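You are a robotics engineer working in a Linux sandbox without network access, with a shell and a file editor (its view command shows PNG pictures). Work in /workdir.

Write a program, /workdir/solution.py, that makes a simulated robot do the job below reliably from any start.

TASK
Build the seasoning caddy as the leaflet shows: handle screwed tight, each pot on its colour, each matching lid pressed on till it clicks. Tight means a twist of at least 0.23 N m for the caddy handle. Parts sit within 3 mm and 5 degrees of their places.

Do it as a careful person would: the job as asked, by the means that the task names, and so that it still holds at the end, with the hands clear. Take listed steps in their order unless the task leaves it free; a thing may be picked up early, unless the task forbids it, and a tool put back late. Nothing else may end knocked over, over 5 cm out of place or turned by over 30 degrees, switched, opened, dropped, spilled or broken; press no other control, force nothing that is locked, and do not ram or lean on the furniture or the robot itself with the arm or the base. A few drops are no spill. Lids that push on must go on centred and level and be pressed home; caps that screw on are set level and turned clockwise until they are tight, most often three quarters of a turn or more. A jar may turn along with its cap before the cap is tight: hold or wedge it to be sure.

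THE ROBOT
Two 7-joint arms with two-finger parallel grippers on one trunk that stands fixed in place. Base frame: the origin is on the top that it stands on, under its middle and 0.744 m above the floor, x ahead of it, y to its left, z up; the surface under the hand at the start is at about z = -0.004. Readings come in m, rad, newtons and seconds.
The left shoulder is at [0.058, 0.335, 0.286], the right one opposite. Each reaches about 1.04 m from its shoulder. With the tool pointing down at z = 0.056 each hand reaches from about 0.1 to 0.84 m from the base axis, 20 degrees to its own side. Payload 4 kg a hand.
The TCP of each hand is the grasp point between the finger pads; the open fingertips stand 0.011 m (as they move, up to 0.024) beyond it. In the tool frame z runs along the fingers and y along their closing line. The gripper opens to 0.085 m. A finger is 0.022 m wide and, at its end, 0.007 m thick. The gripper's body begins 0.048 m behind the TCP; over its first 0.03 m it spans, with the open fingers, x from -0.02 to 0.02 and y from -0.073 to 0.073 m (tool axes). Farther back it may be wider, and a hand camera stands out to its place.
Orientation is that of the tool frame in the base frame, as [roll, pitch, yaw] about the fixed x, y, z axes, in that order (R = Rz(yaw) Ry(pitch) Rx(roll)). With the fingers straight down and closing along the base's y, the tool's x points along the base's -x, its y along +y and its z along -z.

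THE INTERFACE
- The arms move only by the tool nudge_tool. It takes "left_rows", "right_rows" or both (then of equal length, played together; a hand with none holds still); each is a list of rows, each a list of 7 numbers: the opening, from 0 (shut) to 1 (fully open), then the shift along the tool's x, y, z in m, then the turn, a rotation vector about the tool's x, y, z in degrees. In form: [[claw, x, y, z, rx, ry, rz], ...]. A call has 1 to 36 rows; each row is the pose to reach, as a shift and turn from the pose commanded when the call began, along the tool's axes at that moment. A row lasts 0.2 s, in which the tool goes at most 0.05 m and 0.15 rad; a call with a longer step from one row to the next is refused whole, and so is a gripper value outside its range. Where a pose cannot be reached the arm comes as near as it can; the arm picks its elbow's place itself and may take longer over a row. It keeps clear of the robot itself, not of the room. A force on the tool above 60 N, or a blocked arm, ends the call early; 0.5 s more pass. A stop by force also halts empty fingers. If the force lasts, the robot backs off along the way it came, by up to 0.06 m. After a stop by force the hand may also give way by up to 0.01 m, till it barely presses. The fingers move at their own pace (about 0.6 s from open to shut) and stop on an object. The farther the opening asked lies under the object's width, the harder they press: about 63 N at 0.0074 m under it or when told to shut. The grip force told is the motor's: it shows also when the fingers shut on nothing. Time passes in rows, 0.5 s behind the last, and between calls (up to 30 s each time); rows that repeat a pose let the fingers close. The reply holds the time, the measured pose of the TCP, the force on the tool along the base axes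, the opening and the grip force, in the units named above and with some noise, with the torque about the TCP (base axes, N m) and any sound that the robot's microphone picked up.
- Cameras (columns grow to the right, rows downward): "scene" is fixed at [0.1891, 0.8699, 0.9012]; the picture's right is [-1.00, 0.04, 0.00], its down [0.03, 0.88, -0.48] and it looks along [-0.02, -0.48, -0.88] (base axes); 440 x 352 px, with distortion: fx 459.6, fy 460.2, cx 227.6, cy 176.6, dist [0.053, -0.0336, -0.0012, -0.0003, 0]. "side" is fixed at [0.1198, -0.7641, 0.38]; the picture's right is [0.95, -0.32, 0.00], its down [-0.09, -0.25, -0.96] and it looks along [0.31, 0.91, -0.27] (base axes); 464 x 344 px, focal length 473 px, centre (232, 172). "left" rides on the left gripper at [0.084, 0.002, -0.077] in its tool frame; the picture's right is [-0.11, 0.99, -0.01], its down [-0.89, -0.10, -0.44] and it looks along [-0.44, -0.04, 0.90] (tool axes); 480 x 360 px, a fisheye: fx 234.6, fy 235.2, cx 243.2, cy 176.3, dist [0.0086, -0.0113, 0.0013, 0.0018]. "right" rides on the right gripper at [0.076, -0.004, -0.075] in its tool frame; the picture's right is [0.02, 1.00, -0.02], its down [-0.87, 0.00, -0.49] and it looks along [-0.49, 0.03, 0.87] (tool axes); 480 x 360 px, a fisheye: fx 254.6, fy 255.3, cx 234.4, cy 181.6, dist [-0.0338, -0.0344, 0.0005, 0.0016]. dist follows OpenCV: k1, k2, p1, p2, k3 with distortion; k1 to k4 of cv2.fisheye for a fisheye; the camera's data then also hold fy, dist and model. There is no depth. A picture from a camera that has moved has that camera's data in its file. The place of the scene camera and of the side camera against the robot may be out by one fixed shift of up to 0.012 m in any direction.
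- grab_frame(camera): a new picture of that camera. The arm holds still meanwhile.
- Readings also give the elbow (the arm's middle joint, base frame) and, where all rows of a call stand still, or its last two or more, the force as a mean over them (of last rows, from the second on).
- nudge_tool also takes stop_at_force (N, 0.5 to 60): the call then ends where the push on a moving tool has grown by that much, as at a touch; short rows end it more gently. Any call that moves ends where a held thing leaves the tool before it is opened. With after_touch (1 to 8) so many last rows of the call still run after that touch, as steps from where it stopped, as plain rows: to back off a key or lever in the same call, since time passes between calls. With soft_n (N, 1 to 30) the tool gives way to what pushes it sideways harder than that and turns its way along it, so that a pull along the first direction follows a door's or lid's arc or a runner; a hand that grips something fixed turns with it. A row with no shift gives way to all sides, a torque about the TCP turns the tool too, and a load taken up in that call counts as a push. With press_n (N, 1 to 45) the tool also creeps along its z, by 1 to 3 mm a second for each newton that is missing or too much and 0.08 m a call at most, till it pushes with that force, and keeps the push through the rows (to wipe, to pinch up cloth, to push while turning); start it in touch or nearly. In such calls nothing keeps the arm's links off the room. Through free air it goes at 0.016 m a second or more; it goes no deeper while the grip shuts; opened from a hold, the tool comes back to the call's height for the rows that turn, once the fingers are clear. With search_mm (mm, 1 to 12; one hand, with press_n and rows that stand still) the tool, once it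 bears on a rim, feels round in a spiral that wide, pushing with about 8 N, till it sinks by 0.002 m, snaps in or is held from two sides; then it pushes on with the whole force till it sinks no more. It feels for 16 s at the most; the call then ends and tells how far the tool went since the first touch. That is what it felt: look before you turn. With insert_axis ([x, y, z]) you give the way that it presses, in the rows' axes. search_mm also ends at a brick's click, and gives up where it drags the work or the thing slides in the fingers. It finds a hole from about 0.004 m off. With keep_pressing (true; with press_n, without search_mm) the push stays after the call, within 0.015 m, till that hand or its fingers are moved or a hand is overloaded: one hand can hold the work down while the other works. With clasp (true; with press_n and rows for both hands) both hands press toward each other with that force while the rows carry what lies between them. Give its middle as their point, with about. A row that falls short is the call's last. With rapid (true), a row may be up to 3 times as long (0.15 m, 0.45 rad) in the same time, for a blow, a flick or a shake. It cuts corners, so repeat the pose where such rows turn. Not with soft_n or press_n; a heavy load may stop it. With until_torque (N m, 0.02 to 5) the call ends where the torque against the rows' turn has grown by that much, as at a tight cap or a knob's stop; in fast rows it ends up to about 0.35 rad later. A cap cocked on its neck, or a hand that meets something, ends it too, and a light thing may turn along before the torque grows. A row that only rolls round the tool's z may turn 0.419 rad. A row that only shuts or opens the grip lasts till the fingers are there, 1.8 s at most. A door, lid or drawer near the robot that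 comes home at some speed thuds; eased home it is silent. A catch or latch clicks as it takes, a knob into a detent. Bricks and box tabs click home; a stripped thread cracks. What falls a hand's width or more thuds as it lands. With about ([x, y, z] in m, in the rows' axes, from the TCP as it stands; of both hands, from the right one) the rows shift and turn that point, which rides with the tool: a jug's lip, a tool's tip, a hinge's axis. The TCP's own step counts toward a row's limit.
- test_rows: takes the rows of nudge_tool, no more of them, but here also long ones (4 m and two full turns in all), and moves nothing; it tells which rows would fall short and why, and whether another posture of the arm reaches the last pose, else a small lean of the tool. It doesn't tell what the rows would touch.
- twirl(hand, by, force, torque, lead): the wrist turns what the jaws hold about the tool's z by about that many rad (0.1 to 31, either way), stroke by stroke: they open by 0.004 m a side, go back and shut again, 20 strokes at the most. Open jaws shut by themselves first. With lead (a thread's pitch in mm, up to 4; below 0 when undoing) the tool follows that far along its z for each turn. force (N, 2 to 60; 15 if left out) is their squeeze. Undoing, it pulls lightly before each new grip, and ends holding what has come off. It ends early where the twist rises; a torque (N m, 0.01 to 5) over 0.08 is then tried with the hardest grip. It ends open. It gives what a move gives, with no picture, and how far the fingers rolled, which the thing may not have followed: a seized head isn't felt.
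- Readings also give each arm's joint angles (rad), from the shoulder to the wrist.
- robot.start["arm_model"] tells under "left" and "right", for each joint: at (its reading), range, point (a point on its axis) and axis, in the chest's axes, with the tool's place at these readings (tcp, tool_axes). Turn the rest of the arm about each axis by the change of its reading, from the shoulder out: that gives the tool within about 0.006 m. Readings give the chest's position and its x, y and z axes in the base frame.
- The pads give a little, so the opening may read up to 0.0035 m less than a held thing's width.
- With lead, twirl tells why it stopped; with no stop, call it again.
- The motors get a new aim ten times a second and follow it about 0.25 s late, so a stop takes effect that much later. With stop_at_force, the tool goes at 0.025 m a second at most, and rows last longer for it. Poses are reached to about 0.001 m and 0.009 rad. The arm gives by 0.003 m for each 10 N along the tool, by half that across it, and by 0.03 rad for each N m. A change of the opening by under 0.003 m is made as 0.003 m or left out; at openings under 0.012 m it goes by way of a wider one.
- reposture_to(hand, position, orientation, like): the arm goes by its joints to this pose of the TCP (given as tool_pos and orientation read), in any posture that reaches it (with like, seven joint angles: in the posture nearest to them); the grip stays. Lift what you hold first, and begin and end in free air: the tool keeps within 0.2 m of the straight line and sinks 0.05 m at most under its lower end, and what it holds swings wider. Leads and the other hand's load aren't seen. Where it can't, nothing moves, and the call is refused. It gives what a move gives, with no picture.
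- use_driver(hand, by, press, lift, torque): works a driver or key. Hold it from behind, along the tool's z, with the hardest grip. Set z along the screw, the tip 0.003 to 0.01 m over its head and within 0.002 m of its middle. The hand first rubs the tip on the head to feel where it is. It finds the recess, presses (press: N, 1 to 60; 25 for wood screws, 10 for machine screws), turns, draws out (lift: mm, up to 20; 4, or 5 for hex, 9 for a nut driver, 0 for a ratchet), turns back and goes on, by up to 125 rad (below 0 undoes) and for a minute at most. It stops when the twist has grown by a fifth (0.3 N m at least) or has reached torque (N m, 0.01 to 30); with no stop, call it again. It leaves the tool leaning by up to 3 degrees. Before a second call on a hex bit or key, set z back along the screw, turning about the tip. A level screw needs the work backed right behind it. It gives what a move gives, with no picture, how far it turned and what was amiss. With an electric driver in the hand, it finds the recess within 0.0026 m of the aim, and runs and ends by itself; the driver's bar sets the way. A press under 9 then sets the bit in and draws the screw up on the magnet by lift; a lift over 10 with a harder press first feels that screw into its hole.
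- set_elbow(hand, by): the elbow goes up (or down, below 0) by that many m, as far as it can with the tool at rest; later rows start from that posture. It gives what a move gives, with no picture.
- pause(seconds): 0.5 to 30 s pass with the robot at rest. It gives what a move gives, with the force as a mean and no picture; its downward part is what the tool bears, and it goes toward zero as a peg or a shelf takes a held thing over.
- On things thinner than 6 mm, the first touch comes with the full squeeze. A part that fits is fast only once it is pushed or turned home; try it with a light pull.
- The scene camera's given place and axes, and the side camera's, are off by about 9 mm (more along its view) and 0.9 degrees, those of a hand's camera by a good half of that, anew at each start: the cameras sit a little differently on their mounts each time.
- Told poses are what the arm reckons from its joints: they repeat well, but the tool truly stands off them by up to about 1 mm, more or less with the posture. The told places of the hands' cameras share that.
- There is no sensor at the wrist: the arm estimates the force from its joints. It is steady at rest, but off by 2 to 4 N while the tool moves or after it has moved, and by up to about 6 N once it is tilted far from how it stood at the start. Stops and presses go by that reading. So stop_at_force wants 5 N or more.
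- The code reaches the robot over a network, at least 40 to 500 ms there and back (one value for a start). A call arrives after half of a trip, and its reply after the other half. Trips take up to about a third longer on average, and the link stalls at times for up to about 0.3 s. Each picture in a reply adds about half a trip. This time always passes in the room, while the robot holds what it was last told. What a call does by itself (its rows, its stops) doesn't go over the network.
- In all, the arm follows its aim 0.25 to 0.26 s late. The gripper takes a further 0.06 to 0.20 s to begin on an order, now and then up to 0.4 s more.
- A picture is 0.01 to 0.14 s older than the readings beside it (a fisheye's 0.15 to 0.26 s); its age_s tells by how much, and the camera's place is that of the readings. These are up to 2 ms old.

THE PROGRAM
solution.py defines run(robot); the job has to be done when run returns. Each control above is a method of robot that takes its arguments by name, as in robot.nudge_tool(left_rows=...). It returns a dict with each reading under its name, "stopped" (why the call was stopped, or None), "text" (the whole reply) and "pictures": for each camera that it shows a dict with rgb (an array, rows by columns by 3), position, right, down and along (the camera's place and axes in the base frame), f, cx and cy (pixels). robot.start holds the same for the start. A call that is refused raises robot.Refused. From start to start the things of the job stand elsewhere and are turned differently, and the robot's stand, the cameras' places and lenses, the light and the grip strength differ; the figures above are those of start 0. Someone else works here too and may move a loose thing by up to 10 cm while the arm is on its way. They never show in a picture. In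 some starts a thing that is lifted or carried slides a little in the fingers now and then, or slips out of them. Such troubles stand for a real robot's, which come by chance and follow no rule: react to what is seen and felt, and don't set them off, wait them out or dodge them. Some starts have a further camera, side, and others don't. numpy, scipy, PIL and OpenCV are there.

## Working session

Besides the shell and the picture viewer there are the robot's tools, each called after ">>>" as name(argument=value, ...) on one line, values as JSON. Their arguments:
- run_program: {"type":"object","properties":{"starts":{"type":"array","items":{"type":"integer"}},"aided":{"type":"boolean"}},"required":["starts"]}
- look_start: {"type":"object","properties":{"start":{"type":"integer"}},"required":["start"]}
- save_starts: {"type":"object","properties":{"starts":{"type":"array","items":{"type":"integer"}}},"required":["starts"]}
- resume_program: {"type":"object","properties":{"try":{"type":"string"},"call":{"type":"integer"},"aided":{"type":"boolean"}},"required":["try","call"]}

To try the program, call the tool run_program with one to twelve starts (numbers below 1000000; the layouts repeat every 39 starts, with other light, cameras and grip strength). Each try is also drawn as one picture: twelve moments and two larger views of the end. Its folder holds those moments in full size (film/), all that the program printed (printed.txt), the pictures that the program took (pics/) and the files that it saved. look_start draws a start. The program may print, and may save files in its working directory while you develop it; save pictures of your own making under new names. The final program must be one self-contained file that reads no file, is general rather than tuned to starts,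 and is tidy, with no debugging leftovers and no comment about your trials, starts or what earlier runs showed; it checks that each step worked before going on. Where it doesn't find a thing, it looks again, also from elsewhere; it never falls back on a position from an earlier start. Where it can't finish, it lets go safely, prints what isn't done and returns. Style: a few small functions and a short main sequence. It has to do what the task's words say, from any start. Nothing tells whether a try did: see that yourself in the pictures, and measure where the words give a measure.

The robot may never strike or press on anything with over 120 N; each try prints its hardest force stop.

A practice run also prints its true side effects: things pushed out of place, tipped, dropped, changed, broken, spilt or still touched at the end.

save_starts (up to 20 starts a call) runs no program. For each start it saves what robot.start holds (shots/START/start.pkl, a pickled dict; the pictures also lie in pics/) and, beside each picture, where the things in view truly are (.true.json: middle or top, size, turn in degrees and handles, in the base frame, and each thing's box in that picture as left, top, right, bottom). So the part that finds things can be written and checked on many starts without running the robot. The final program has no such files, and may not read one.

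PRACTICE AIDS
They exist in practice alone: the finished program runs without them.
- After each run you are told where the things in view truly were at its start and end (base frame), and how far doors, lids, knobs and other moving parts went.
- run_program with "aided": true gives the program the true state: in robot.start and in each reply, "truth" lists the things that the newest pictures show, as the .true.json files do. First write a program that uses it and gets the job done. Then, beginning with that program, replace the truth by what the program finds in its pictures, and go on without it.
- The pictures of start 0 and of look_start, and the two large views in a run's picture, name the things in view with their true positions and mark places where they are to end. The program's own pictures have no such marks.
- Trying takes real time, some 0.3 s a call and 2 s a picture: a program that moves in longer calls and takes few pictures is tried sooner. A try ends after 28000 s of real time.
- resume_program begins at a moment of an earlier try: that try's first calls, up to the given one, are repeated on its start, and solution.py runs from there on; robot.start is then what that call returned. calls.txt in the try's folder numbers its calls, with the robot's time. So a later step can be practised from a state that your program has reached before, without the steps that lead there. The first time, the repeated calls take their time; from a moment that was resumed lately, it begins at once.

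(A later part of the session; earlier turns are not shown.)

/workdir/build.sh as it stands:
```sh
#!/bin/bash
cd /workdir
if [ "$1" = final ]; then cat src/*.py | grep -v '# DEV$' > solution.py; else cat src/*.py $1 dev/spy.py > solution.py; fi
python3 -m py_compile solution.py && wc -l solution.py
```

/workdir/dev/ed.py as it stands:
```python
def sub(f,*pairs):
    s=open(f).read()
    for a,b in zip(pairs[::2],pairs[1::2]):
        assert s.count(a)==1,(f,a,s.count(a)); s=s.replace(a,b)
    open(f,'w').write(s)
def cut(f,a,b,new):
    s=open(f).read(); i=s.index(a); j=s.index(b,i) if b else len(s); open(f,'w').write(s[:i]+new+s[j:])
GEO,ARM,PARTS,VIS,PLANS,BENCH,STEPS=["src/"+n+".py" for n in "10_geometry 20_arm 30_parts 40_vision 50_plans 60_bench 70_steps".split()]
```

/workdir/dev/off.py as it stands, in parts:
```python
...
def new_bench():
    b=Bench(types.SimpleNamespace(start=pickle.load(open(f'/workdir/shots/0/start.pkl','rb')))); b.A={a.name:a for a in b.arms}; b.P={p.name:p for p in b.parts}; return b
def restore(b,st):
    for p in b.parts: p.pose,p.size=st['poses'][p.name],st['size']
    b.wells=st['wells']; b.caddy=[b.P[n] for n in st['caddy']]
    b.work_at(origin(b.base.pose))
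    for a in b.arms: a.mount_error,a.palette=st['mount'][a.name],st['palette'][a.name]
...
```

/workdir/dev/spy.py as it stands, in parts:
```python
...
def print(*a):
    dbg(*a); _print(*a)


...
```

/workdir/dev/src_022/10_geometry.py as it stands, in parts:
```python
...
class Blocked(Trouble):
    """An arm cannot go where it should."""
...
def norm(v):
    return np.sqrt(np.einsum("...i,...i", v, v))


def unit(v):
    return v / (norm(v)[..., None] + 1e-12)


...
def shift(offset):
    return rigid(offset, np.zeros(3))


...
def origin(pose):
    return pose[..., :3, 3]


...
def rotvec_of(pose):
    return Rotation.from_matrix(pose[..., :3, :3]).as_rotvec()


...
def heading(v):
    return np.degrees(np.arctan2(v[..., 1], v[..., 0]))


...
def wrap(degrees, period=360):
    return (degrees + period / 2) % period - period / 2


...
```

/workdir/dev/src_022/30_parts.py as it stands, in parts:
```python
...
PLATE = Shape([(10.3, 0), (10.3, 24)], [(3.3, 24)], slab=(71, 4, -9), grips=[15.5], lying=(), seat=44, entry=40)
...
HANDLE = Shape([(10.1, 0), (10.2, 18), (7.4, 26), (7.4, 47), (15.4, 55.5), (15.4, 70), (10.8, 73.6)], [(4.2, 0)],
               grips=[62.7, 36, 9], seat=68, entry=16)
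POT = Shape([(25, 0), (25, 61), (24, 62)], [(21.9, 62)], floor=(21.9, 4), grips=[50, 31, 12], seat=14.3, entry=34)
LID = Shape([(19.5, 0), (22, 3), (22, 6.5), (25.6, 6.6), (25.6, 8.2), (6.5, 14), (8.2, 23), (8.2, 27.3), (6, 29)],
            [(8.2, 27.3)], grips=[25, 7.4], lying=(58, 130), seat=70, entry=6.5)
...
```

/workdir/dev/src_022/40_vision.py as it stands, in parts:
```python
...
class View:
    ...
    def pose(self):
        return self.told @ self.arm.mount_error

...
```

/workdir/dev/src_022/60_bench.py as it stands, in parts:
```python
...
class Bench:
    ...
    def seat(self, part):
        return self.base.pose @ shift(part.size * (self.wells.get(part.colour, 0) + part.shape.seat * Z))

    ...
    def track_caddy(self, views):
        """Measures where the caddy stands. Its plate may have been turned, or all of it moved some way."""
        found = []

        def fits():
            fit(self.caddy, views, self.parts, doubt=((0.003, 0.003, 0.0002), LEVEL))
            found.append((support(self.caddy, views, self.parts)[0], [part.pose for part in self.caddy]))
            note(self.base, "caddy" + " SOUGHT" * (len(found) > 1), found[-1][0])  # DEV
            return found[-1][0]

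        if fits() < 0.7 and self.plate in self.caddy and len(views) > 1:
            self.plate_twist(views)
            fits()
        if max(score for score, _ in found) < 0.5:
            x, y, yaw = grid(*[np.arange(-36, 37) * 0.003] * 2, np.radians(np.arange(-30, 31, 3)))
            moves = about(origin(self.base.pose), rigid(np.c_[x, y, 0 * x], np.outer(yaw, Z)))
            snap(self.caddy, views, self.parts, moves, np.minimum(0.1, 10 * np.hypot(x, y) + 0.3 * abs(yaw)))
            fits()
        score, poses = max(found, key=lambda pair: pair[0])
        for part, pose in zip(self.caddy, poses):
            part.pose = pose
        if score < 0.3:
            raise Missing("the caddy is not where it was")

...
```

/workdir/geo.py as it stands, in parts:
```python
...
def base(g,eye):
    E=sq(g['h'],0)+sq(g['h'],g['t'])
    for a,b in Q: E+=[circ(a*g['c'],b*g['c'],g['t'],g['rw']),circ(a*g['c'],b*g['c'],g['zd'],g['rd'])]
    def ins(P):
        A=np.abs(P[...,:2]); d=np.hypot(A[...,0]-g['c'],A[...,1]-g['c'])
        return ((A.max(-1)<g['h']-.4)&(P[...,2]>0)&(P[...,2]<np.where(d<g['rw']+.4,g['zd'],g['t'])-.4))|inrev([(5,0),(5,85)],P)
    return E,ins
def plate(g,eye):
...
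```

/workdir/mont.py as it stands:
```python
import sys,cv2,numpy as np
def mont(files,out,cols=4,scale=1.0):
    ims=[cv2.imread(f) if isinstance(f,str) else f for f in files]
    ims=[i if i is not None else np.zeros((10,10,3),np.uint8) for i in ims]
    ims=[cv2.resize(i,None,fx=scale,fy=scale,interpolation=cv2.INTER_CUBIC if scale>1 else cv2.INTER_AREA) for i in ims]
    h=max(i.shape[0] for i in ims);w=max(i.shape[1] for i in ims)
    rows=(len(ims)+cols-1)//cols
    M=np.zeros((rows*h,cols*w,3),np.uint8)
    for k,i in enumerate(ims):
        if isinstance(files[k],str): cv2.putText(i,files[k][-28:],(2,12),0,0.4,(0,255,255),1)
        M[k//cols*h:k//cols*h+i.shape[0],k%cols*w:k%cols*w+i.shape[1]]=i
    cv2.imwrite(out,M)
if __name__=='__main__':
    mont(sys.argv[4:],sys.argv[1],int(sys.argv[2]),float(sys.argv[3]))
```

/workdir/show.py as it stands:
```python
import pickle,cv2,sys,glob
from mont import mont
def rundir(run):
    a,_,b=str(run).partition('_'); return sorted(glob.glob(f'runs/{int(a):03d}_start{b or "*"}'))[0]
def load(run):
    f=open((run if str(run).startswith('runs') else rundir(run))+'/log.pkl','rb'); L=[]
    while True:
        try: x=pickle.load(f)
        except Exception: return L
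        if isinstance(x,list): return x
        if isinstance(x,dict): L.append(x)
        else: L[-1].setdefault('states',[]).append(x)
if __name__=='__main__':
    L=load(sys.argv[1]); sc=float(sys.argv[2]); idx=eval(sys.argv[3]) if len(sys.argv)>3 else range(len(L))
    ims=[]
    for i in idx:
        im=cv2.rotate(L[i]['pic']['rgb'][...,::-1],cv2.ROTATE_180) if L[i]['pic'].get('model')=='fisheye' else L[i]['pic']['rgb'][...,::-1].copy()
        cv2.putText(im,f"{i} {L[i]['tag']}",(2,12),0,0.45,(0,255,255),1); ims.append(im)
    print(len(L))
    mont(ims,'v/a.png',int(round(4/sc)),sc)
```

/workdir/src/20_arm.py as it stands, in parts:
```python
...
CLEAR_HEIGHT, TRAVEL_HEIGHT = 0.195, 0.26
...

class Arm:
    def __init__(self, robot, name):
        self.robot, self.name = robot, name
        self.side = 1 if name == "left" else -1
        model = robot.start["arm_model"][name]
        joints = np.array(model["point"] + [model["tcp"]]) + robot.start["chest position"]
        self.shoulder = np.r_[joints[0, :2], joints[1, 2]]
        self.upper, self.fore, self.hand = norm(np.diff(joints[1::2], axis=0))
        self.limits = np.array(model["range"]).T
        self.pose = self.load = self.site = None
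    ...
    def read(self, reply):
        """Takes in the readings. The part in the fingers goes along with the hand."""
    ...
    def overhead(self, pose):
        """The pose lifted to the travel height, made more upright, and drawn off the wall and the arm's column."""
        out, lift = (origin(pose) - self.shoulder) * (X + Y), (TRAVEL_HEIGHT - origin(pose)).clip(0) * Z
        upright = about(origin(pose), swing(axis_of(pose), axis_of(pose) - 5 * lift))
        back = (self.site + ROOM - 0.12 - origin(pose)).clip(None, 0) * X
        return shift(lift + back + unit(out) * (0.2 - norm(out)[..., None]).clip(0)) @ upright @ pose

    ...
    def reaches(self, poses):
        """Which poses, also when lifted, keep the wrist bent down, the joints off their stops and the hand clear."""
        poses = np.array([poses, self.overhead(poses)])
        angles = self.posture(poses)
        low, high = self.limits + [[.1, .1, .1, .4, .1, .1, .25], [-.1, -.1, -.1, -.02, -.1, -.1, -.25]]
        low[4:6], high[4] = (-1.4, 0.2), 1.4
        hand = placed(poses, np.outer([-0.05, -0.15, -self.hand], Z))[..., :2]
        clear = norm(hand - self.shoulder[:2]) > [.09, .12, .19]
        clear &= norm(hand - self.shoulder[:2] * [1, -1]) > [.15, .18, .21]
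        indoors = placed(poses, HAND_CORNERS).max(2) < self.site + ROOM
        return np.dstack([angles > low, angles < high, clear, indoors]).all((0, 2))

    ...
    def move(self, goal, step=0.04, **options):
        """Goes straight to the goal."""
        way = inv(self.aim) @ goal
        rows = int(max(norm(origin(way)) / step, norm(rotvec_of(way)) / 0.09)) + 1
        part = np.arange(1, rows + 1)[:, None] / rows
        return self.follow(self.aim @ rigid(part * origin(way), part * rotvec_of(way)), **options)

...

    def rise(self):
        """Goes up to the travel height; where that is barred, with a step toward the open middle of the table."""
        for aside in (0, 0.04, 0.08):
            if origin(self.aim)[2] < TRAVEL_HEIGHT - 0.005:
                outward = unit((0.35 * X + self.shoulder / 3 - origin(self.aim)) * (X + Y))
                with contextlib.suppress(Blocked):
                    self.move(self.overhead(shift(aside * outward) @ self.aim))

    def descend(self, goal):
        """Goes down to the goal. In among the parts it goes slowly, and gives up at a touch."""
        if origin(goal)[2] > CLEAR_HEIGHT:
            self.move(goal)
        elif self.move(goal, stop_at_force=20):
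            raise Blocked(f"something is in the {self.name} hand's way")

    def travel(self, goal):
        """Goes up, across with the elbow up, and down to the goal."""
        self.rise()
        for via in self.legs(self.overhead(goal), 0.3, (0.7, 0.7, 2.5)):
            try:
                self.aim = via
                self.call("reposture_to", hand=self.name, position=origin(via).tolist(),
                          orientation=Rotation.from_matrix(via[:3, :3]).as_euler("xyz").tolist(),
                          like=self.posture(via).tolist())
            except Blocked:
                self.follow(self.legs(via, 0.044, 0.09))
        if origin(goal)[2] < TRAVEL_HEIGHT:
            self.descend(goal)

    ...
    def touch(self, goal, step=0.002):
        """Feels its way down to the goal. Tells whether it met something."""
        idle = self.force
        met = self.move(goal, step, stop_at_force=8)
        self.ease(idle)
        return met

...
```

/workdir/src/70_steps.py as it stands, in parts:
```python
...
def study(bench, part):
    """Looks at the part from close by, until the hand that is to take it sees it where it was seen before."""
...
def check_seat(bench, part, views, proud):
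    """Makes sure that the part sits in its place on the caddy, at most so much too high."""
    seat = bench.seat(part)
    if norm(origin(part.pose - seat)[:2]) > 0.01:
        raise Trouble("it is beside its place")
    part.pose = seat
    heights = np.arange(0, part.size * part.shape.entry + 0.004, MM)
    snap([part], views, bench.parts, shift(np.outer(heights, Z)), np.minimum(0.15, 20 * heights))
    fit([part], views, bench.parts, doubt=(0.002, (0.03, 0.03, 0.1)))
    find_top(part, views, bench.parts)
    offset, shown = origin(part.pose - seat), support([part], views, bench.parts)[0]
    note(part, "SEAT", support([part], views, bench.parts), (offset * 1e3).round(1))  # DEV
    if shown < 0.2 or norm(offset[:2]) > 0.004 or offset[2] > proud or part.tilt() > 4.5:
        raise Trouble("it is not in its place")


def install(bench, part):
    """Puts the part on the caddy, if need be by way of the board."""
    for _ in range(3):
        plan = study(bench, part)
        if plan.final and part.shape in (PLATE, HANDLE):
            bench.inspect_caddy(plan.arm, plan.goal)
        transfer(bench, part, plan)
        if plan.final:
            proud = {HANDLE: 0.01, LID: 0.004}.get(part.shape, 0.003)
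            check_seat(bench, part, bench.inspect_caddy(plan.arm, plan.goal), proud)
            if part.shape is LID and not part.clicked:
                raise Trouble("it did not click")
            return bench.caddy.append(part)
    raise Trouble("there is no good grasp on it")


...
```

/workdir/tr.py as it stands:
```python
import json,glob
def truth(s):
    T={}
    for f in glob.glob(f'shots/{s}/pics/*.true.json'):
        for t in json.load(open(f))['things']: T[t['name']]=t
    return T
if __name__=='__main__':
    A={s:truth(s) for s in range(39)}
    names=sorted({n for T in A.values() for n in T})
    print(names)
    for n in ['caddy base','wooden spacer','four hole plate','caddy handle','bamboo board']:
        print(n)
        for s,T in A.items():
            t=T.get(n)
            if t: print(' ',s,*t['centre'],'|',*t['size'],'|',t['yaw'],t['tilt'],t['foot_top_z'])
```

```bash
cd /workdir && cat > t28.py <<'E'
exec(open('dev/off.py').read())
L=load(sys.argv[1]); b=new_bench()
for k,e in enumerate(L):
    for what,name,st in e.get('states',[]):
        if 'green pot' in st['caddy'] and what.startswith(('caddy','SEAT')) and k<=int(sys.argv[2]):
            restore(b,st)
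            off=[(origin((p.pose-b.seat(p))@shift(62*p.size*Z))*1e3).round(1) for p in b.caddy if p.shape is POT]
            print(k,what[:12].ljust(12),(origin(b.base.pose)*1e3).round(1),round(heading(b.base.pose[:3,0]),1),round(wrap(heading(b.plate.pose[:3,0])-heading(b.base.pose[:3,0]),90),1),*off)
E
python3 t28.py 23_113 127; grep -c "" /dev/null; for d in runs/02[0-3]_*; do grep -v '^   #' $d/dbg.txt | awk '/SEAT green pot/,0' | grep -c "twist base" ; done | tr '\n' ' '; echo; for d in runs/02[0-3]_*; do grep -v '^   #' $d/dbg.txt | awk '/refind green lid/,0' | grep -c "LOWER" ; done | tr '\n' ' '
```

```text
81 caddy        [ 312.1 -245.5    7.9] 84.5 0.1 [-0.4  0.9  1.7]
82 caddy        [ 311.9 -245.9    7.9] 84.8 0.1 [-0.4  0.9  1.7]
84 caddy        [ 312.5 -245.5    8. ] 84.7 0.1 [-0.4  0.9  1.7]
84 SEAT         [ 312.5 -245.5    8. ] 84.7 0.1 [-0.4  0.9  1.7]
88 caddy        [ 312.6 -244.9    8. ] 84.7 0.1 [-0.4  0.9  1.7] [-0.7  1.1  0.9]
89 caddy        [ 312.5 -245.4    8. ] 84.6 0.1 [-0.4  0.9  1.7] [-0.7  1.1  0.9]
91 caddy        [ 309.7 -239.5    8.2] 83.2 0.1 [-0.4  0.9  1.7] [-0.7  1.1  0.9]
91 SEAT         [ 309.7 -239.5    8.2] 83.2 0.1 [-0.4  0.9  1.7] [-0.7  1.1  0.9]
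95 caddy        [ 309.4 -239.6    8.2] 83.1 0.1 [-0.4  0.9  1.7] [-0.7  1.1  0.9] [0.8 1.  1.5]
96 caddy        [ 309.3 -239.3    8.2] 83.2 0.1 [-0.4  0.9  1.7] [-0.7  1.1  0.9] [0.8 1.  1.5]
98 caddy        [ 309.1 -239.6    8.5] 83.1 0.1 [-0.4  0.9  1.7] [-0.7  1.1  0.9] [0.8 1.  1.5]
98 SEAT         [ 309.1 -239.6    8.5] 83.1 0.1 [-0.4  0.9  1.7] [-0.7  1.1  0.9] [0.8 1.  1.5]
100 caddy        [ 309.6 -239.7    8.4] 83.5 0.1 [-0.4  0.9  1.7] [-0.7  1.1  0.9] [0.7 1.  1.5] [-0.1  1.3  2.2]
102 caddy        [ 309.6 -238.6    8.7] 83.2 0.1 [-0.7  1.1  0.9] [0.8 1.  1.5] [-0.1  1.3  2.2] [-0.9  0.6  1.1]
102 SEAT         [ 309.6 -238.6    8.7] 83.2 0.1 [0.8 1.  1.5] [-0.1  1.3  2.2] [-0.9  0.6  1.1]
104 caddy        [ 309.9 -239.7    8.8] 83.4 0.1 [0.7 1.  1.5] [-0.1  1.3  2.2] [-0.9  0.6  1.1] [-0.2  0.7 -0.3]
104 SEAT         [ 309.9 -239.7    8.8] 83.4 0.1 [-0.1  1.3  2.2] [-0.9  0.6  1.1] [-0.2  0.7 -0.3]
106 caddy        [ 309.  -239.2    8.7] 83.0 0.1 [-0.1  1.3  2.2] [-0.9  0.6  1.1] [-0.2  0.7 -0.3] [0.6 1.  1.1]
106 SEAT         [ 309.  -239.2    8.7] 83.0 0.1 [-0.9  0.6  1.1] [-0.2  0.7 -0.3] [0.6 1.  1.1]
110 caddy        [ 309.4 -239.6    8.7] 83.6 0.1 [-0.9  0.6  1.1] [-0.2  0.7 -0.3] [0.6 1.  1.1] [0.2 0.9 1. ]
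111 caddy        [ 309.8 -239.6    8.8] 83.3 0.1 [-0.9  0.6  1.1] [-0.2  0.7 -0.3] [0.6 1.  1.1] [0.2 0.9 1. ]
113 caddy        [ 309.6 -239.4    8.7] 83.4 0.1 [-0.9  0.6  1.1] [-0.2  0.7 -0.3] [0.6 1.  1.1] [0.2 0.9 1. ]
113 SEAT         [ 309.6 -239.4    8.7] 83.4 0.1 [-0.9  0.6  1.1] [-0.2  0.7 -0.3] [0.6 1.  1.1] [0.2 0.9 1. ]
117 caddy        [ 309.4 -239.     8.7] 83.2 0.1 [-0.9  0.6  1.1] [-0.2  0.7 -0.3] [0.6 1.  1.1] [0.2 0.9 1. ]
118 caddy        [ 309.4 -239.4    8.8] 83.1 0.1 [-0.9  0.6  1.1] [-0.2  0.7 -0.3] [0.6 1.  1.1] [0.2 0.9 1. ]
120 caddy        [ 309.9 -239.5    8.9] 83.3 0.1 [-0.9  0.6  1.1] [-0.2  0.7 -0.3] [0.6 1.  1.1] [0.2 0.9 1. ]
120 caddy SOUGHT [ 310.5 -238.7    9.1] 86.0 -2.8 [ 0.  -2.1  1.1] [ 1.   1.5 -0.3] [-2.1 -1.4  1.1] [-2.1  2.   1. ]
120 SEAT         [ 310.5 -238.7    9.1] 86.0 -2.8 [ 0.  -2.1  1.1] [ 1.   1.5 -0.3] [-2.1 -1.4  1.1] [-2.1  2.   1. ]
124 caddy        [ 310.5 -238.4    9.1] 86.0 -2.8 [ 0.  -2.1  1.1] [ 1.   1.5 -0.3] [-2.1 -1.4  1.1] [-2.1  2.   1. ]
125 caddy        [ 310.5 -239.     9.1] 86.0 -2.8 [ 0.  -2.1  1.1] [ 1.   1.5 -0.3] [-2.1 -1.4  1.1] [-2.1  2.   1. ]
127 caddy        [ 310.7 -238.7    9.2] 86.0 -2.8 [ 0.  -2.1  1.1] [ 1.   1.5 -0.3] [-2.1 -1.4  1.1] [-2.1  2.   1. ]
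127 caddy SOUGHT [ 312.6 -237.     9.3] 83.4 -0.2 [-3.5 -1.9  1.1] [-2.8 -1.7 -0.3] [-2.1 -1.5  1.1] [-2.5 -1.5  0.9]
127 SEAT         [ 312.6 -237.     9.3] 83.4 -0.2 [-3.5 -1.9  1.1] [-2.8 -1.7 -0.3] [-2.1 -1.5  1.1] [-2.5 -1.5  0.9]
0
3 2 0 0 2 0 0 0 0 0 3 0 2 0 0 1 0 0 0 1 0 0 0 0 0 0 1 2 2 1 0 1 1 1 0 1 6 0 0 0 0 
4 5 4 4 4 4 4 4 5 4 5 4 4 5 4 5 5 4 4 5 4 4 4 4 4 5 4 5 4 5 5 5 5 4 0 5 4 4 4 4 4 
```

```bash
cd /workdir && cp -r src dev/src_023 && cat > /tmp/e.py <<'E'
exec(open('dev/ed.py').read())
sub(BENCH,'if fits() < 0.7 and self.plate in self.caddy and len(views) > 1:','if fits() < 0.7 and self.caddy[-1].shape in (PLATE, HANDLE) and len(views) > 1:',
 '"""Measures where the caddy stands. Its plate may have been turned, or all of it moved some way."""','"""Measures where the caddy stands. It may have been moved or, while it holds no pots, its plate turned."""')
sub(STEPS,'norm(offset[:2]) > 0.004 or','norm(offset[:2]) > 0.006 or',
'''    """Puts the part on the caddy, if need be by way of the board."""''','''    """Puts the part on the caddy, if need be by way of the board. A lid that has clicked on is left there."""''',
'''        plan = study(bench, part)
        if plan.final and part.shape in''','''        plan = study(bench, part)
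        if part.shape is LID and part.clicked and norm(origin(part.pose - bench.seat(part))) < 0.015:
            return bench.caddy.append(part)
        if plan.final and part.shape in''')
sub(ARM,'''class Arm:
''','''def lifted(pose):
    return shift((TRAVEL_HEIGHT - origin(pose)).clip(0) * Z) @ pose


class Arm:
''','''out, lift = (origin(pose) - self.shoulder) * (X + Y), (TRAVEL_HEIGHT - origin(pose)).clip(0) * Z''','''out, lift = (origin(pose) - self.shoulder) * (X + Y), origin(lifted(pose) - pose)''',
'poses = np.array([poses, self.overhead(poses)])','poses = np.array([poses, lifted(poses), self.overhead(poses)])')
cut(ARM,'    def rise(self):','    def travel(self','''    def rise(self):
        """Goes up to the travel height; where that is barred, with a step toward the open middle of the table."""
        for aside in (0, 0.04, 0.08):
            if origin(self.aim)[2] < TRAVEL_HEIGHT - 0.005:
                start = shift(aside * unit((0.35 * X + self.shoulder / 3 - origin(self.aim)) * (X + Y))) @ self.aim
                with contextlib.suppress(Blocked):
                    if origin(start)[2] < CLEAR_HEIGHT:
                        self.move(lifted(start))
                    self.move(self.overhead(start))

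    def descend(self, goal):
        """Goes down to the goal. In among the parts it goes plumb and slowly, and gives up at a touch."""
        if origin(goal)[2] > CLEAR_HEIGHT:
            return self.move(goal)
        if origin(self.aim)[2] > CLEAR_HEIGHT:
            self.move(lifted(goal))
        if self.move(goal, stop_at_force=20):
            raise Blocked(f"something is in the {self.name} hand's way")

''')
sub(ARM,'''        rows = int(max(norm(origin(way)) / step, norm(rotvec_of(way)) / 0.09)) + 1
        part = np.arange(1, rows + 1)[:, None] / rows
''','''        if np.allclose(way, np.eye(4), atol=1e-4):
            return False
        rows = int(max(norm(origin(way)) / step, norm(rotvec_of(way)) / 0.09)) + 1
        part = np.arange(1, rows + 1)[:, None] / rows
''')
E
python3 /tmp/e.py && ./build.sh && cat o0.txt o1.txt | sort -n | sed 's/ [0-9]*$//' > /tmp/old.txt; (timeout 560 python3 t6.py "range(0,39,2)" 0 > o0.txt & timeout 560 python3 t6.py "range(1,39,2)" 0 > o1.txt; wait; cat o0.txt o1.txt | sort -n | sed 's/ [0-9]*$//' | diff /tmp/old.txt -); wc -l o0.txt o1.txt
```

```text
1603 solution.py
25c25
< 24 * r26/65:13 r l33/50:6 l l l l l l r l
---
> 24 * r26/65:18 r l33/50:6 l l l l l l r l
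29c29
< 28  r r r31/55:9 r r l l r r r l
---
> 28  r r r31/55:10 r r l l r r r l
  20 o0.txt
  19 o1.txt
  39 total
```

```bash
cd /workdir && cat > /tmp/e.py <<'E'
exec(open('dev/ed.py').read())
cut(ARM,'    def descend(self, goal):','    def travel(self','''    def descend(self, goal):
        """Goes down to the goal. With a load, or in among the parts: plumb and slowly, giving up at a touch."""
        if origin(goal)[2] > CLEAR_HEIGHT and not self.load:
            return self.move(goal)
        self.move(shift(origin(self.aim - goal) * Z) @ goal)
        if self.move(goal, stop_at_force=20):
            raise Blocked(f"something is in the {self.name} hand's way")

''')
E
python3 /tmp/e.py && ./build.sh && sed -n '/def move(self/,/def route/p;/def rise/,/def grip/p' src/20_arm.py
```

```text
1602 solution.py
    def move(self, goal, step=0.04, **options):
        """Goes straight to the goal."""
        way = inv(self.aim) @ goal
        if np.allclose(way, np.eye(4), atol=1e-4):
            return False
        rows = int(max(norm(origin(way)) / step, norm(rotvec_of(way)) / 0.09)) + 1
        part = np.arange(1, rows + 1)[:, None] / rows
        return self.follow(self.aim @ rigid(part * origin(way), part * rotvec_of(way)), **options)

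    def route(self, goal, rows):
    def rise(self):
        """Goes up to the travel height; where that is barred, with a step toward the open middle of the table."""
        for aside in (0, 0.04, 0.08):
            if origin(self.aim)[2] < TRAVEL_HEIGHT - 0.005:
                start = shift(aside * unit((0.35 * X + self.shoulder / 3 - origin(self.aim)) * (X + Y))) @ self.aim
                with contextlib.suppress(Blocked):
                    if origin(start)[2] < CLEAR_HEIGHT:
                        self.move(lifted(start))
                    self.move(self.overhead(start))

    def descend(self, goal):
        """Goes down to the goal. With a load, or in among the parts: plumb and slowly, giving up at a touch."""
        if origin(goal)[2] > CLEAR_HEIGHT and not self.load:
            return self.move(goal)
        self.move(shift(origin(self.aim - goal) * Z) @ goal)
        if self.move(goal, stop_at_force=20):
            raise Blocked(f"something is in the {self.name} hand's way")

    def travel(self, goal):
        """Goes up, across with the elbow up, and down to the goal."""
        self.rise()
        for via in self.legs(self.overhead(goal), 0.3, (0.7, 0.7, 2.5)):
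            try:
                self.aim = via
                self.call("reposture_to", hand=self.name, position=origin(via).tolist(),
                          orientation=Rotation.from_matrix(via[:3, :3]).as_euler("xyz").tolist(),
                          like=self.posture(via).tolist())
            except Blocked:
                self.follow(self.legs(via, 0.044, 0.09))
        if origin(goal)[2] < TRAVEL_HEIGHT:
            self.descend(goal)

    def grip(self, opening):
```

>>> run_program(starts=[111,113,125,138,140,141,143,148,150,151])

```text
start 111: the program ran to its end; ended at 2254 s after 1104 calls; force stops 0; side effects: none; picture: runs/024_start111/film.png
truly, at the start (base frame, m): caddy base middle [0.246, -0.212, 0.054], turned -105.0 degrees; wooden spacer middle [0.129, -0.392, 0.013], turned -67.0 degrees; four hole plate middle [0.333, -0.5, 0.023], turned 87.0 degrees; yellow seasoning pot middle [0.26, 0.145, 0.032], turned -126.0 degrees; white seasoning pot middle [0.414, -0.014, 0.042], turned 64.0 degrees; red seasoning pot middle [0.208, 0.02, 0.042], turned -153.0 degrees; green seasoning pot middle [0.141, 0.141, 0.032], turned 90.0 degrees; caddy handle middle [0.09, -0.422, 0.014], turned -70.0 degrees; yellow pot lid middle [0.426, -0.148, 0.022], turned -44.0 degrees; white pot lid middle [0.12, 0.017, 0.015], turned 24.0 degrees; red pot lid middle [0.392, -0.275, 0.026], turned 75.0 degrees; green pot lid middle [0.164, -0.604, 0.015], turned -54.0 degrees; bamboo board middle [0.284, -0.229, 0.005], turned -91.0 degrees; yellow t-shirt middle [0.263, 0.339, 0.032], its own corners (two of the hem, then the upper outer ends) [[0.267, 0.26, 0.001], [0.259, 0.332, 0.001], [0.363, 0.387, 0.001], [0.186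, 0.285, 0.001]], the middle of its top edge [0.287, 0.422, 0.005], 21% lying open
truly, at the end (base frame, m): caddy base middle [0.246, -0.214, 0.054], turned -103.0 degrees; wooden spacer middle [0.246, -0.214, 0.042], turned 97.0 degrees; four hole plate middle [0.246, -0.214, 0.068], turned -103.0 degrees; yellow seasoning pot middle [0.22, -0.172, 0.057], turned 11.0 degrees; white seasoning pot middle [0.202, -0.243, 0.057], turned -167.0 degrees; red seasoning pot middle [0.275, -0.259, 0.057], turned 95.0 degrees; green seasoning pot middle [0.291, -0.187, 0.057], turned -133.0 degrees; caddy handle middle [0.246, -0.214, 0.118], turned 46.0 degrees; yellow pot lid middle [0.22, -0.172, 0.097], turned -98.0 degrees; white pot lid middle [0.202, -0.243, 0.097], turned 6.0 degrees; red pot lid middle [0.275, -0.259, 0.097], turned 53.0 degrees; green pot lid middle [0.291, -0.187, 0.097], turned 59.0 degrees; bamboo board middle [0.285, -0.232, 0.005], turned -91.0 degrees; yellow t-shirt middle [0.263, 0.339, 0.032], its own corners (two of the hem, then the upper outer ends) [[0.267, 0.26, 0.001], [0.259, 0.332, 0.001], [0.363, 0.387, 0.001], [0.186, 0.285, 0.001]], the middle of its top edge [0.287, 0.422, 0.005], 21% lying open; showcase leaflet middle [0.546, 0.739, 0.423], turned -91.0 degrees
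The spacer: something is in the fingers' way.
The handle: it is not where it was.
The caddy is built.
real 2561 cpu 178 MB 336

start 113: the program ran to its end; ended at 1834 s after 929 calls; force stops 0; side effects: none; picture: runs/024_start113/film.png
truly, at the start (base frame, m): caddy base middle [0.312, -0.246, 0.054], turned -97.0 degrees; wooden spacer middle [0.172, -0.224, 0.013], turned -62.0 degrees; four hole plate middle [0.377, -0.543, 0.022], turned -84.0 degrees; red seasoning pot middle [0.185, -0.304, 0.032], turned 124.0 degrees; white seasoning pot middle [0.323, 0.069, 0.043], turned 150.0 degrees; yellow seasoning pot middle [0.431, -0.038, 0.043], turned -15.0 degrees; green seasoning pot middle [0.44, -0.117, 0.043], turned 78.0 degrees; caddy handle middle [0.169, -0.423, 0.014], turned -80.0 degrees; red pot lid middle [0.171, -0.545, 0.014], turned -13.0 degrees; white pot lid middle [0.184, -0.067, 0.016], turned 67.0 degrees; yellow pot lid middle [0.406, 0.063, 0.025], turned 48.0 degrees; green pot lid middle [0.462, -0.369, 0.025], turned -31.0 degrees; caddy leaflet middle [0.612, -0.669, 0.139], turned -87.0 degrees; bamboo board middle [0.344, -0.256, 0.004], turned -87.0 degrees; tea towel middle [0.323, -0.833, 0.02], its own corners [[0.354, -0.748, 0.01], [0.434, -0.873, 0.007], [0.302, -0.861, 0.047], [0.258, -0.731, 0.0]], 27% lying open; yellow t-shirt middle [0.277, 0.317, 0.031], its own corners (two of the hem, then the upper outer ends) [[0.285, 0.238, 0.001], [0.273, 0.309, 0.0], [0.373, 0.37, 0.0], [0.203, 0.258, 0.0]], the middle of its top edge [0.295, 0.401, 0.004], 21% lying open
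truly, at the end (base frame, m): caddy base middle [0.311, -0.245, 0.054], turned -95.0 degrees; wooden spacer middle [0.311, -0.245, 0.042], turned -148.0 degrees; four hole plate middle [0.312, -0.245, 0.069], turned 175.0 degrees; red seasoning pot middle [0.277, -0.203, 0.057], turned -101.0 degrees; white seasoning pot middle [0.269, -0.28, 0.057], turned 56.0 degrees; yellow seasoning pot middle [0.345, -0.286, 0.057], turned 100.0 degrees; green seasoning pot middle [0.354, -0.21, 0.057], turned -1.0 degrees; caddy handle middle [0.311, -0.245, 0.121], turned 89.0 degrees; red pot lid middle [0.277, -0.203, 0.099], turned 171.0 degrees; white pot lid middle [0.269, -0.28, 0.099], turned 87.0 degrees; yellow pot lid middle [0.345, -0.286, 0.099], turned 99.0 degrees; green pot lid middle [0.354, -0.21, 0.099], turned -44.0 degrees; bamboo board middle [0.346, -0.255, 0.004], turned -87.0 degrees; yellow t-shirt middle [0.277, 0.317, 0.031], its own corners (two of the hem, then the upper outer ends) [[0.285, 0.238, 0.001], [0.273, 0.309, 0.0], [0.373, 0.37, 0.0], [0.203, 0.258, 0.0]], the middle of its top edge [0.295, 0.401, 0.004], 21% lying open; showcase leaflet middle [0.534, 0.733, 0.429], turned -87.0 degrees
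The green pot: it slipped out of the fingers.
The caddy is built.
real 2131 cpu 111 MB 269

start 125: the program ran to its end; ended at 2072 s after 916 calls; force stops 0; side effects: none; picture: runs/024_start125/film.png
truly, at the start (base frame, m): caddy base middle [0.338, 0.135, 0.047], turned -71.0 degrees; wooden spacer middle [0.203, -0.09, 0.005], turned 94.0 degrees; four hole plate middle [0.413, -0.139, 0.018], turned -118.0 degrees; yellow seasoning pot middle [0.415, 0.428, 0.037], turned 22.0 degrees; white seasoning pot middle [0.352, 0.524, 0.026], turned -41.0 degrees; red seasoning pot middle [0.274, 0.315, 0.037], turned 106.0 degrees; green seasoning pot middle [0.235, 0.532, 0.026], turned 42.0 degrees; caddy handle middle [0.167, -0.008, 0.009], turned 50.0 degrees; yellow pot lid middle [0.282, -0.15, 0.021], turned -52.0 degrees; white pot lid middle [0.167, 0.242, 0.01], turned 145.0 degrees; red pot lid middle [0.252, 0.385, 0.021], turned -34.0 degrees; green pot lid middle [0.47, 0.204, 0.021], turned -22.0 degrees; bamboo board middle [0.349, 0.154, 0.001], turned -85.0 degrees; yellow t-shirt middle [0.273, 0.718, 0.027], its own corners (two of the hem, then the upper outer ends) [[0.284, 0.639, -0.003], [0.27, 0.71, -0.003], [0.367, 0.775, -0.003], [0.201, 0.657, -0.003]], the middle of its top edge [0.288, 0.803, 0.0], 21% lying open
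truly, at the end (base frame, m): caddy base middle [0.339, 0.136, 0.047], turned -69.0 degrees; wooden spacer middle [0.339, 0.136, 0.037], turned 180.0 degrees; four hole plate middle [0.339, 0.136, 0.061], turned -160.0 degrees; yellow seasoning pot middle [0.293, 0.156, 0.05], turned 51.0 degrees; white seasoning pot middle [0.32, 0.09, 0.05], turned -93.0 degrees; red seasoning pot middle [0.385, 0.114, 0.05], turned 61.0 degrees; green seasoning pot middle [0.36, 0.18, 0.05], turned -56.0 degrees; caddy handle middle [0.339, 0.136, 0.109], turned -14.0 degrees; yellow pot lid middle [0.293, 0.156, 0.089], turned 129.0 degrees; white pot lid middle [0.32, 0.09, 0.089], turned 109.0 degrees; red pot lid middle [0.385, 0.114, 0.089], turned -84.0 degrees; green pot lid middle [0.36, 0.18, 0.089], turned -70.0 degrees; bamboo board middle [0.35, 0.153, 0.001], turned -85.0 degrees; tea towel middle [0.36, -0.429, 0.016], its own corners [[0.387, -0.344, 0.006], [0.472, -0.466, 0.003], [0.339, -0.459, 0.044], [0.291, -0.33, -0.004]], 27% lying open
The spacer: it has been moved.
The handle: it has been moved.
The caddy is built.
real 2343 cpu 116 MB 259

start 138: the program ran to its end; ended at 2056 s after 964 calls; force stops 0; side effects: none; picture: runs/024_start138/film.png
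truly, at the start (base frame, m): caddy base middle [0.319, -0.157, 0.041], turned -87.0 degrees; wooden spacer middle [0.206, -0.124, 0.003], turned 31.0 degrees; four hole plate middle [0.416, -0.433, 0.013], turned 170.0 degrees; red seasoning pot middle [0.198, 0.046, 0.024], turned 76.0 degrees; white seasoning pot middle [0.42, 0.155, 0.031], turned 163.0 degrees; yellow seasoning pot middle [0.404, 0.035, 0.031], turned 126.0 degrees; green seasoning pot middle [0.292, 0.19, 0.02], turned 27.0 degrees; caddy handle middle [0.199, -0.41, 0.004], turned -122.0 degrees; red pot lid middle [0.269, -0.481, 0.015], turned 28.0 degrees; white pot lid middle [0.403, -0.291, 0.015], turned -57.0 degrees; yellow pot lid middle [0.485, -0.041, 0.015], turned 3.0 degrees; green pot lid middle [0.339, 0.065, 0.015], turned -12.0 degrees; caddy leaflet middle [0.631, -0.59, 0.125], turned -86.0 degrees; bamboo board middle [0.363, -0.166, -0.004], turned -89.0 degrees; yellow t-shirt middle [0.322, 0.401, 0.022], its own corners (two of the hem, then the upper outer ends) [[0.329, 0.322, -0.008], [0.318, 0.394, -0.008], [0.42, 0.452, -0.009], [0.247, 0.345, -0.009]], the middle of its top edge [0.343, 0.485, -0.005], 21% lying open
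truly, at the end (base frame, m): caddy base middle [0.318, -0.157, 0.041], turned -85.0 degrees; wooden spacer middle [0.319, -0.157, 0.03], turned -159.0 degrees; four hole plate middle [0.318, -0.157, 0.054], turned 94.0 degrees; red seasoning pot middle [0.281, -0.127, 0.044], turned 63.0 degrees; white seasoning pot middle [0.288, -0.194, 0.044], turned -2.0 degrees; yellow seasoning pot middle [0.355, -0.189, 0.044], turned 112.0 degrees; green seasoning pot middle [0.349, -0.121, 0.044], turned 144.0 degrees; caddy handle middle [0.318, -0.157, 0.101], turned -31.0 degrees; red pot lid middle [0.281, -0.127, 0.081], turned -127.0 degrees; white pot lid middle [0.288, -0.194, 0.081], turned 90.0 degrees; yellow pot lid middle [0.355, -0.189, 0.081], turned 15.0 degrees; green pot lid middle [0.349, -0.121, 0.081], turned -61.0 degrees; bamboo board middle [0.364, -0.166, -0.004], turned -89.0 degrees; yellow t-shirt middle [0.322, 0.401, 0.022], its own corners (two of the hem, then the upper outer ends) [[0.329, 0.322, -0.008], [0.318, 0.394, -0.008], [0.42, 0.452, -0.009], [0.247, 0.345, -0.009]], the middle of its top edge [0.343, 0.485, -0.005], 21% lying open
The green lid: the fingers missed it.
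The caddy is built.
real 2266 cpu 127 MB 268

start 140: the simulator could not run this start; take another

start 141: the program ran to its end; ended at 1835 s after 888 calls; force stops 0; side effects: none; picture: runs/024_start141/film.png
truly, at the start (base frame, m): caddy base middle [0.338, 0.117, 0.05], turned -87.0 degrees; wooden spacer middle [0.194, -0.057, 0.007], turned -83.0 degrees; four hole plate middle [0.394, -0.135, 0.02], turned 93.0 degrees; red seasoning pot middle [0.205, 0.23, 0.028], turned -159.0 degrees; white seasoning pot middle [0.472, 0.302, 0.039], turned 159.0 degrees; green seasoning pot middle [0.435, 0.42, 0.039], turned 164.0 degrees; yellow seasoning pot middle [0.472, 0.206, 0.039], turned -65.0 degrees; caddy handle middle [0.279, -0.03, 0.022], turned -48.0 degrees; red pot lid middle [0.206, -0.16, 0.023], turned -159.0 degrees; white pot lid middle [0.193, 0.343, 0.012], turned 21.0 degrees; green pot lid middle [0.401, 0.311, 0.023], turned 69.0 degrees; yellow pot lid middle [0.454, 0.011, 0.023], turned 175.0 degrees; yellow t-shirt middle [0.363, 0.681, 0.03], its own corners (two of the hem, then the upper outer ends) [[0.362, 0.602, -0.001], [0.359, 0.674, -0.001], [0.465, 0.723, -0.001], [0.283, 0.632, -0.001]], the middle of its top edge [0.391, 0.763, 0.003], 21% lying open; bamboo board middle [0.356, 0.11, 0.003], turned -94.0 degrees
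truly, at the end (base frame, m): caddy base middle [0.337, 0.119, 0.05], turned -89.0 degrees; wooden spacer middle [0.337, 0.119, 0.039], turned 99.0 degrees; four hole plate middle [0.337, 0.119, 0.063], turned 0.0 degrees; red seasoning pot middle [0.301, 0.153, 0.052], turned 30.0 degrees; white seasoning pot middle [0.303, 0.083, 0.052], turned 80.0 degrees; green seasoning pot middle [0.372, 0.084, 0.052], turned 131.0 degrees; yellow seasoning pot middle [0.371, 0.153, 0.052], turned -148.0 degrees; caddy handle middle [0.337, 0.119, 0.111], turned -146.0 degrees; red pot lid middle [0.301, 0.153, 0.091], turned -106.0 degrees; white pot lid middle [0.303, 0.083, 0.091], turned -140.0 degrees; green pot lid middle [0.372, 0.084, 0.091], turned 76.0 degrees; yellow pot lid middle [0.371, 0.153, 0.091], turned 110.0 degrees; bamboo board middle [0.357, 0.109, 0.003], turned -94.0 degrees; tea towel middle [0.274, -0.466, 0.018], its own corners [[0.314, -0.386, 0.008], [0.379, -0.519, 0.005], [0.25, -0.492, 0.046], [0.221, -0.357, -0.001]], 27% lying open
The plate: it has been moved.
The caddy is built.
real 2108 cpu 102 MB 268

start 143: the program ran to its end; ended at 1673 s after 853 calls; force stops 0; side effects: none; picture: runs/024_start143/film.png
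truly, at the start (base frame, m): caddy base middle [0.352, 0.244, 0.047], turned -100.0 degrees; wooden spacer middle [0.18, 0.356, 0.007], turned -134.0 degrees; four hole plate middle [0.397, 0.015, 0.017], turned -171.0 degrees; yellow seasoning pot middle [0.535, 0.161, 0.019], turned -96.0 degrees; white seasoning pot middle [0.348, 0.362, 0.036], turned 109.0 degrees; red seasoning pot middle [0.443, 0.543, 0.036], turned -12.0 degrees; green seasoning pot middle [0.433, 0.426, 0.036], turned -145.0 degrees; caddy handle middle [0.211, 0.104, 0.013], turned -97.0 degrees; yellow pot lid middle [0.316, 0.576, 0.016], turned -8.0 degrees; white pot lid middle [0.188, 0.452, 0.009], turned -132.0 degrees; red pot lid middle [0.217, -0.04, 0.016], turned 7.0 degrees; green pot lid middle [0.512, 0.266, 0.009], turned -27.0 degrees; yellow t-shirt middle [0.329, 0.784, 0.026], its own corners (two of the hem, then the upper outer ends) [[0.333, 0.705, -0.004], [0.325, 0.777, -0.004], [0.428, 0.832, -0.004], [0.252, 0.73, -0.004]], the middle of its top edge [0.352, 0.867, -0.001], 21% lying open; bamboo board middle [0.358, 0.239, 0.0], turned -91.0 degrees; caddy leaflet middle [0.599, -0.24, 0.13], turned -89.0 degrees
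truly, at the end (base frame, m): caddy base middle [0.351, 0.244, 0.047], turned -102.0 degrees; wooden spacer middle [0.351, 0.244, 0.036], turned -173.0 degrees; four hole plate middle [0.35, 0.244, 0.061], turned -102.0 degrees; yellow seasoning pot middle [0.324, 0.288, 0.05], turned -10.0 degrees; white seasoning pot middle [0.309, 0.218, 0.05], turned -93.0 degrees; red seasoning pot middle [0.379, 0.2, 0.05], turned -52.0 degrees; green seasoning pot middle [0.393, 0.271, 0.05], turned -165.0 degrees; caddy handle middle [0.351, 0.244, 0.109], turned 109.0 degrees; yellow pot lid middle [0.324, 0.288, 0.089], turned 9.0 degrees; white pot lid middle [0.309, 0.218, 0.089], turned 74.0 degrees; red pot lid middle [0.379, 0.2, 0.089], turned 82.0 degrees; green pot lid middle [0.393, 0.271, 0.089], turned 80.0 degrees; bamboo board middle [0.36, 0.239, 0.0], turned -91.0 degrees; tea towel middle [0.31, -0.366, 0.015], its own corners [[0.345, -0.284, 0.005], [0.418, -0.413, 0.002], [0.287, -0.393, 0.043], [0.25, -0.26, -0.005]], 27% lying open
The red lid: it slipped out of the fingers.
The caddy is built.
real 1935 cpu 108 MB 268

start 148: the program ran to its end; ended at 1961 s after 943 calls; force stops 0; side effects: none; picture: runs/024_start148/film.png
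truly, at the start (base frame, m): caddy base middle [0.321, 0.129, 0.042], turned -95.0 degrees; wooden spacer middle [0.224, -0.03, 0.001], turned 100.0 degrees; four hole plate middle [0.422, -0.114, 0.013], turned 2.0 degrees; red seasoning pot middle [0.211, 0.019, 0.021], turned -164.0 degrees; white seasoning pot middle [0.451, 0.294, 0.032], turned -102.0 degrees; yellow seasoning pot middle [0.41, 0.408, 0.032], turned 38.0 degrees; green seasoning pot middle [0.443, 0.18, 0.032], turned -105.0 degrees; caddy handle middle [0.249, -0.117, 0.01], turned -167.0 degrees; red pot lid middle [0.474, 0.087, 0.016], turned -165.0 degrees; white pot lid middle [0.187, 0.249, 0.006], turned -17.0 degrees; yellow pot lid middle [0.293, -0.213, 0.016], turned 7.0 degrees; green pot lid middle [0.316, 0.345, 0.016], turned 129.0 degrees; yellow t-shirt middle [0.283, 0.688, 0.023], its own corners (two of the hem, then the upper outer ends) [[0.294, 0.61, -0.007], [0.28, 0.681, -0.007], [0.377, 0.745, -0.007], [0.211, 0.627, -0.007]], the middle of its top edge [0.298, 0.773, -0.003], 21% lying open; bamboo board middle [0.36, 0.124, -0.003], turned -85.0 degrees
truly, at the end (base frame, m): caddy base middle [0.321, 0.131, 0.042], turned -95.0 degrees; wooden spacer middle [0.321, 0.131, 0.032], turned -163.0 degrees; four hole plate middle [0.321, 0.13, 0.056], turned 84.0 degrees; red seasoning pot middle [0.29, 0.168, 0.045], turned -165.0 degrees; white seasoning pot middle [0.283, 0.1, 0.045], turned 154.0 degrees; yellow seasoning pot middle [0.353, 0.093, 0.045], turned 3.0 degrees; green seasoning pot middle [0.359, 0.162, 0.045], turned -64.0 degrees; caddy handle middle [0.321, 0.13, 0.103], turned 15.0 degrees; red pot lid middle [0.29, 0.168, 0.083], turned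 -170.0 degrees; white pot lid middle [0.283, 0.1, 0.083], turned -113.0 degrees; yellow pot lid middle [0.353, 0.093, 0.083], turned -5.0 degrees; green pot lid middle [0.359, 0.162, 0.083], turned -3.0 degrees; bamboo board middle [0.362, 0.128, -0.003], turned -85.0 degrees; tea towel middle [0.372, -0.459, 0.012], its own corners [[0.399, -0.373, 0.002], [0.484, -0.495, -0.001], [0.352, -0.488, 0.04], [0.303, -0.359, -0.008]], 27% lying open
The caddy is built.
real 2308 cpu 132 MB 261

start 150: the program ran to its end; ended at 1927 s after 971 calls; force stops 0; side effects: none; picture: runs/024_start150/film.png
truly, at the start (base frame, m): caddy base middle [0.246, -0.212, 0.054], turned -105.0 degrees; wooden spacer middle [0.128, -0.393, 0.013], turned -67.0 degrees; four hole plate middle [0.333, -0.5, 0.023], turned 87.0 degrees; yellow seasoning pot middle [0.26, 0.14, 0.032], turned -126.0 degrees; white seasoning pot middle [0.414, -0.014, 0.042], turned 64.0 degrees; red seasoning pot middle [0.208, 0.02, 0.042], turned -153.0 degrees; green seasoning pot middle [0.143, 0.139, 0.036], turned 91.0 degrees; caddy handle middle [0.082, -0.41, 0.014], turned -69.0 degrees; yellow pot lid middle [0.426, -0.148, 0.022], turned -44.0 degrees; white pot lid middle [0.12, 0.017, 0.015], turned 24.0 degrees; red pot lid middle [0.392, -0.275, 0.026], turned 75.0 degrees; green pot lid middle [0.164, -0.604, 0.015], turned -54.0 degrees; bamboo board middle [0.284, -0.229, 0.005], turned -91.0 degrees; yellow t-shirt middle [0.263, 0.339, 0.032], its own corners (two of the hem, then the upper outer ends) [[0.267, 0.26, 0.001], [0.259, 0.332, 0.001], [0.363, 0.387, 0.001], [0.186, 0.285, 0.001]], the middle of its top edge [0.287, 0.422, 0.005],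 21% lying open
truly, at the end (base frame, m): caddy base middle [0.249, -0.213, 0.054], turned -93.0 degrees; wooden spacer middle [0.249, -0.213, 0.042], turned -10.0 degrees; four hole plate middle [0.249, -0.213, 0.068], turned 177.0 degrees; yellow seasoning pot middle [0.214, -0.176, 0.057], turned 67.0 degrees; white seasoning pot middle [0.21, -0.249, 0.057], turned 77.0 degrees; red seasoning pot middle [0.284, -0.253, 0.057], turned 174.0 degrees; green seasoning pot middle [0.288, -0.178, 0.057], turned -133.0 degrees; caddy handle middle [0.249, -0.213, 0.118], turned 69.0 degrees; yellow pot lid middle [0.214, -0.176, 0.097], turned -120.0 degrees; white pot lid middle [0.21, -0.249, 0.097], turned 14.0 degrees; red pot lid middle [0.284, -0.253, 0.097], turned 84.0 degrees; green pot lid middle [0.288, -0.178, 0.097], turned 65.0 degrees; bamboo board middle [0.285, -0.231, 0.005], turned -91.0 degrees; yellow t-shirt middle [0.263, 0.339, 0.032], its own corners (two of the hem, then the upper outer ends) [[0.267, 0.26, 0.001], [0.259, 0.332, 0.001], [0.363, 0.387, 0.001], [0.186, 0.285, 0.001]], the middle of its top edge [0.287, 0.422, 0.005], 21% lying open; showcase leaflet middle [0.546, 0.739, 0.423], turned -91.0 degrees
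The caddy is built.
real 2313 cpu 137 MB 262

start 151: the program ran to its end; ended at 2032 s after 966 calls; force stops 0; side effects: none; picture: runs/024_start151/film.png
truly, at the start (base frame, m): caddy base middle [0.245, 0.048, 0.051], turned -94.0 degrees; wooden spacer middle [0.084, -0.174, 0.01], turned -97.0 degrees; four hole plate middle [0.261, -0.324, 0.018], turned 172.0 degrees; yellow seasoning pot middle [0.249, 0.402, 0.029], turned 85.0 degrees; white seasoning pot middle [0.393, 0.12, 0.039], turned -47.0 degrees; green seasoning pot middle [0.393, 0.274, 0.039], turned 114.0 degrees; red seasoning pot middle [0.118, 0.05, 0.029], turned 15.0 degrees; caddy handle middle [0.121, -0.054, 0.015], turned 134.0 degrees; yellow pot lid middle [0.131, -0.255, 0.022], turned -93.0 degrees; white pot lid middle [0.236, 0.295, 0.022], turned 13.0 degrees; green pot lid middle [0.225, 0.175, 0.022], turned -129.0 degrees; red pot lid middle [0.256, -0.167, 0.022], turned -18.0 degrees; yellow t-shirt middle [0.312, 0.593, 0.028], its own corners (two of the hem, then the upper outer ends) [[0.308, 0.514, -0.002], [0.307, 0.586, -0.002], [0.415, 0.631, -0.003], [0.229, 0.546, -0.003]], the middle of its top edge [0.343, 0.674, 0.001], 21% lying open; bamboo board middle [0.28, 0.025, 0.002], turned -96.0 degrees
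truly, at the end (base frame, m): caddy base middle [0.243, 0.043, 0.051], turned -98.0 degrees; four hole plate middle [0.243, 0.043, 0.065], turned 82.0 degrees; yellow seasoning pot middle [0.21, 0.084, 0.054], turned -157.0 degrees; white seasoning pot middle [0.201, 0.01, 0.054], turned -155.0 degrees; green seasoning pot middle [0.275, -0.001, 0.054], turned 102.0 degrees; red seasoning pot middle [0.285, 0.074, 0.054], turned 34.0 degrees; caddy handle middle [0.243, 0.043, 0.116], turned -7.0 degrees; yellow pot lid middle [0.21, 0.084, 0.095], turned 52.0 degrees; white pot lid middle [0.201, 0.01, 0.095], turned -162.0 degrees; green pot lid middle [0.275, -0.001, 0.095], turned 115.0 degrees; red pot lid middle [0.285, 0.074, 0.095], turned 113.0 degrees; bamboo board middle [0.281, 0.026, 0.002], turned -96.0 degrees; tea towel middle [0.182, -0.55, 0.017], its own corners [[0.225, -0.472, 0.007], [0.286, -0.607, 0.004], [0.157, -0.575, 0.045], [0.133, -0.439, -0.003]], 27% lying open; caddy leaflet middle [0.496, -0.407, 0.123], turned -93.0 degrees
The plate: it slipped out of the fingers.
The caddy is built.
real 2341 cpu 104 MB 268
```

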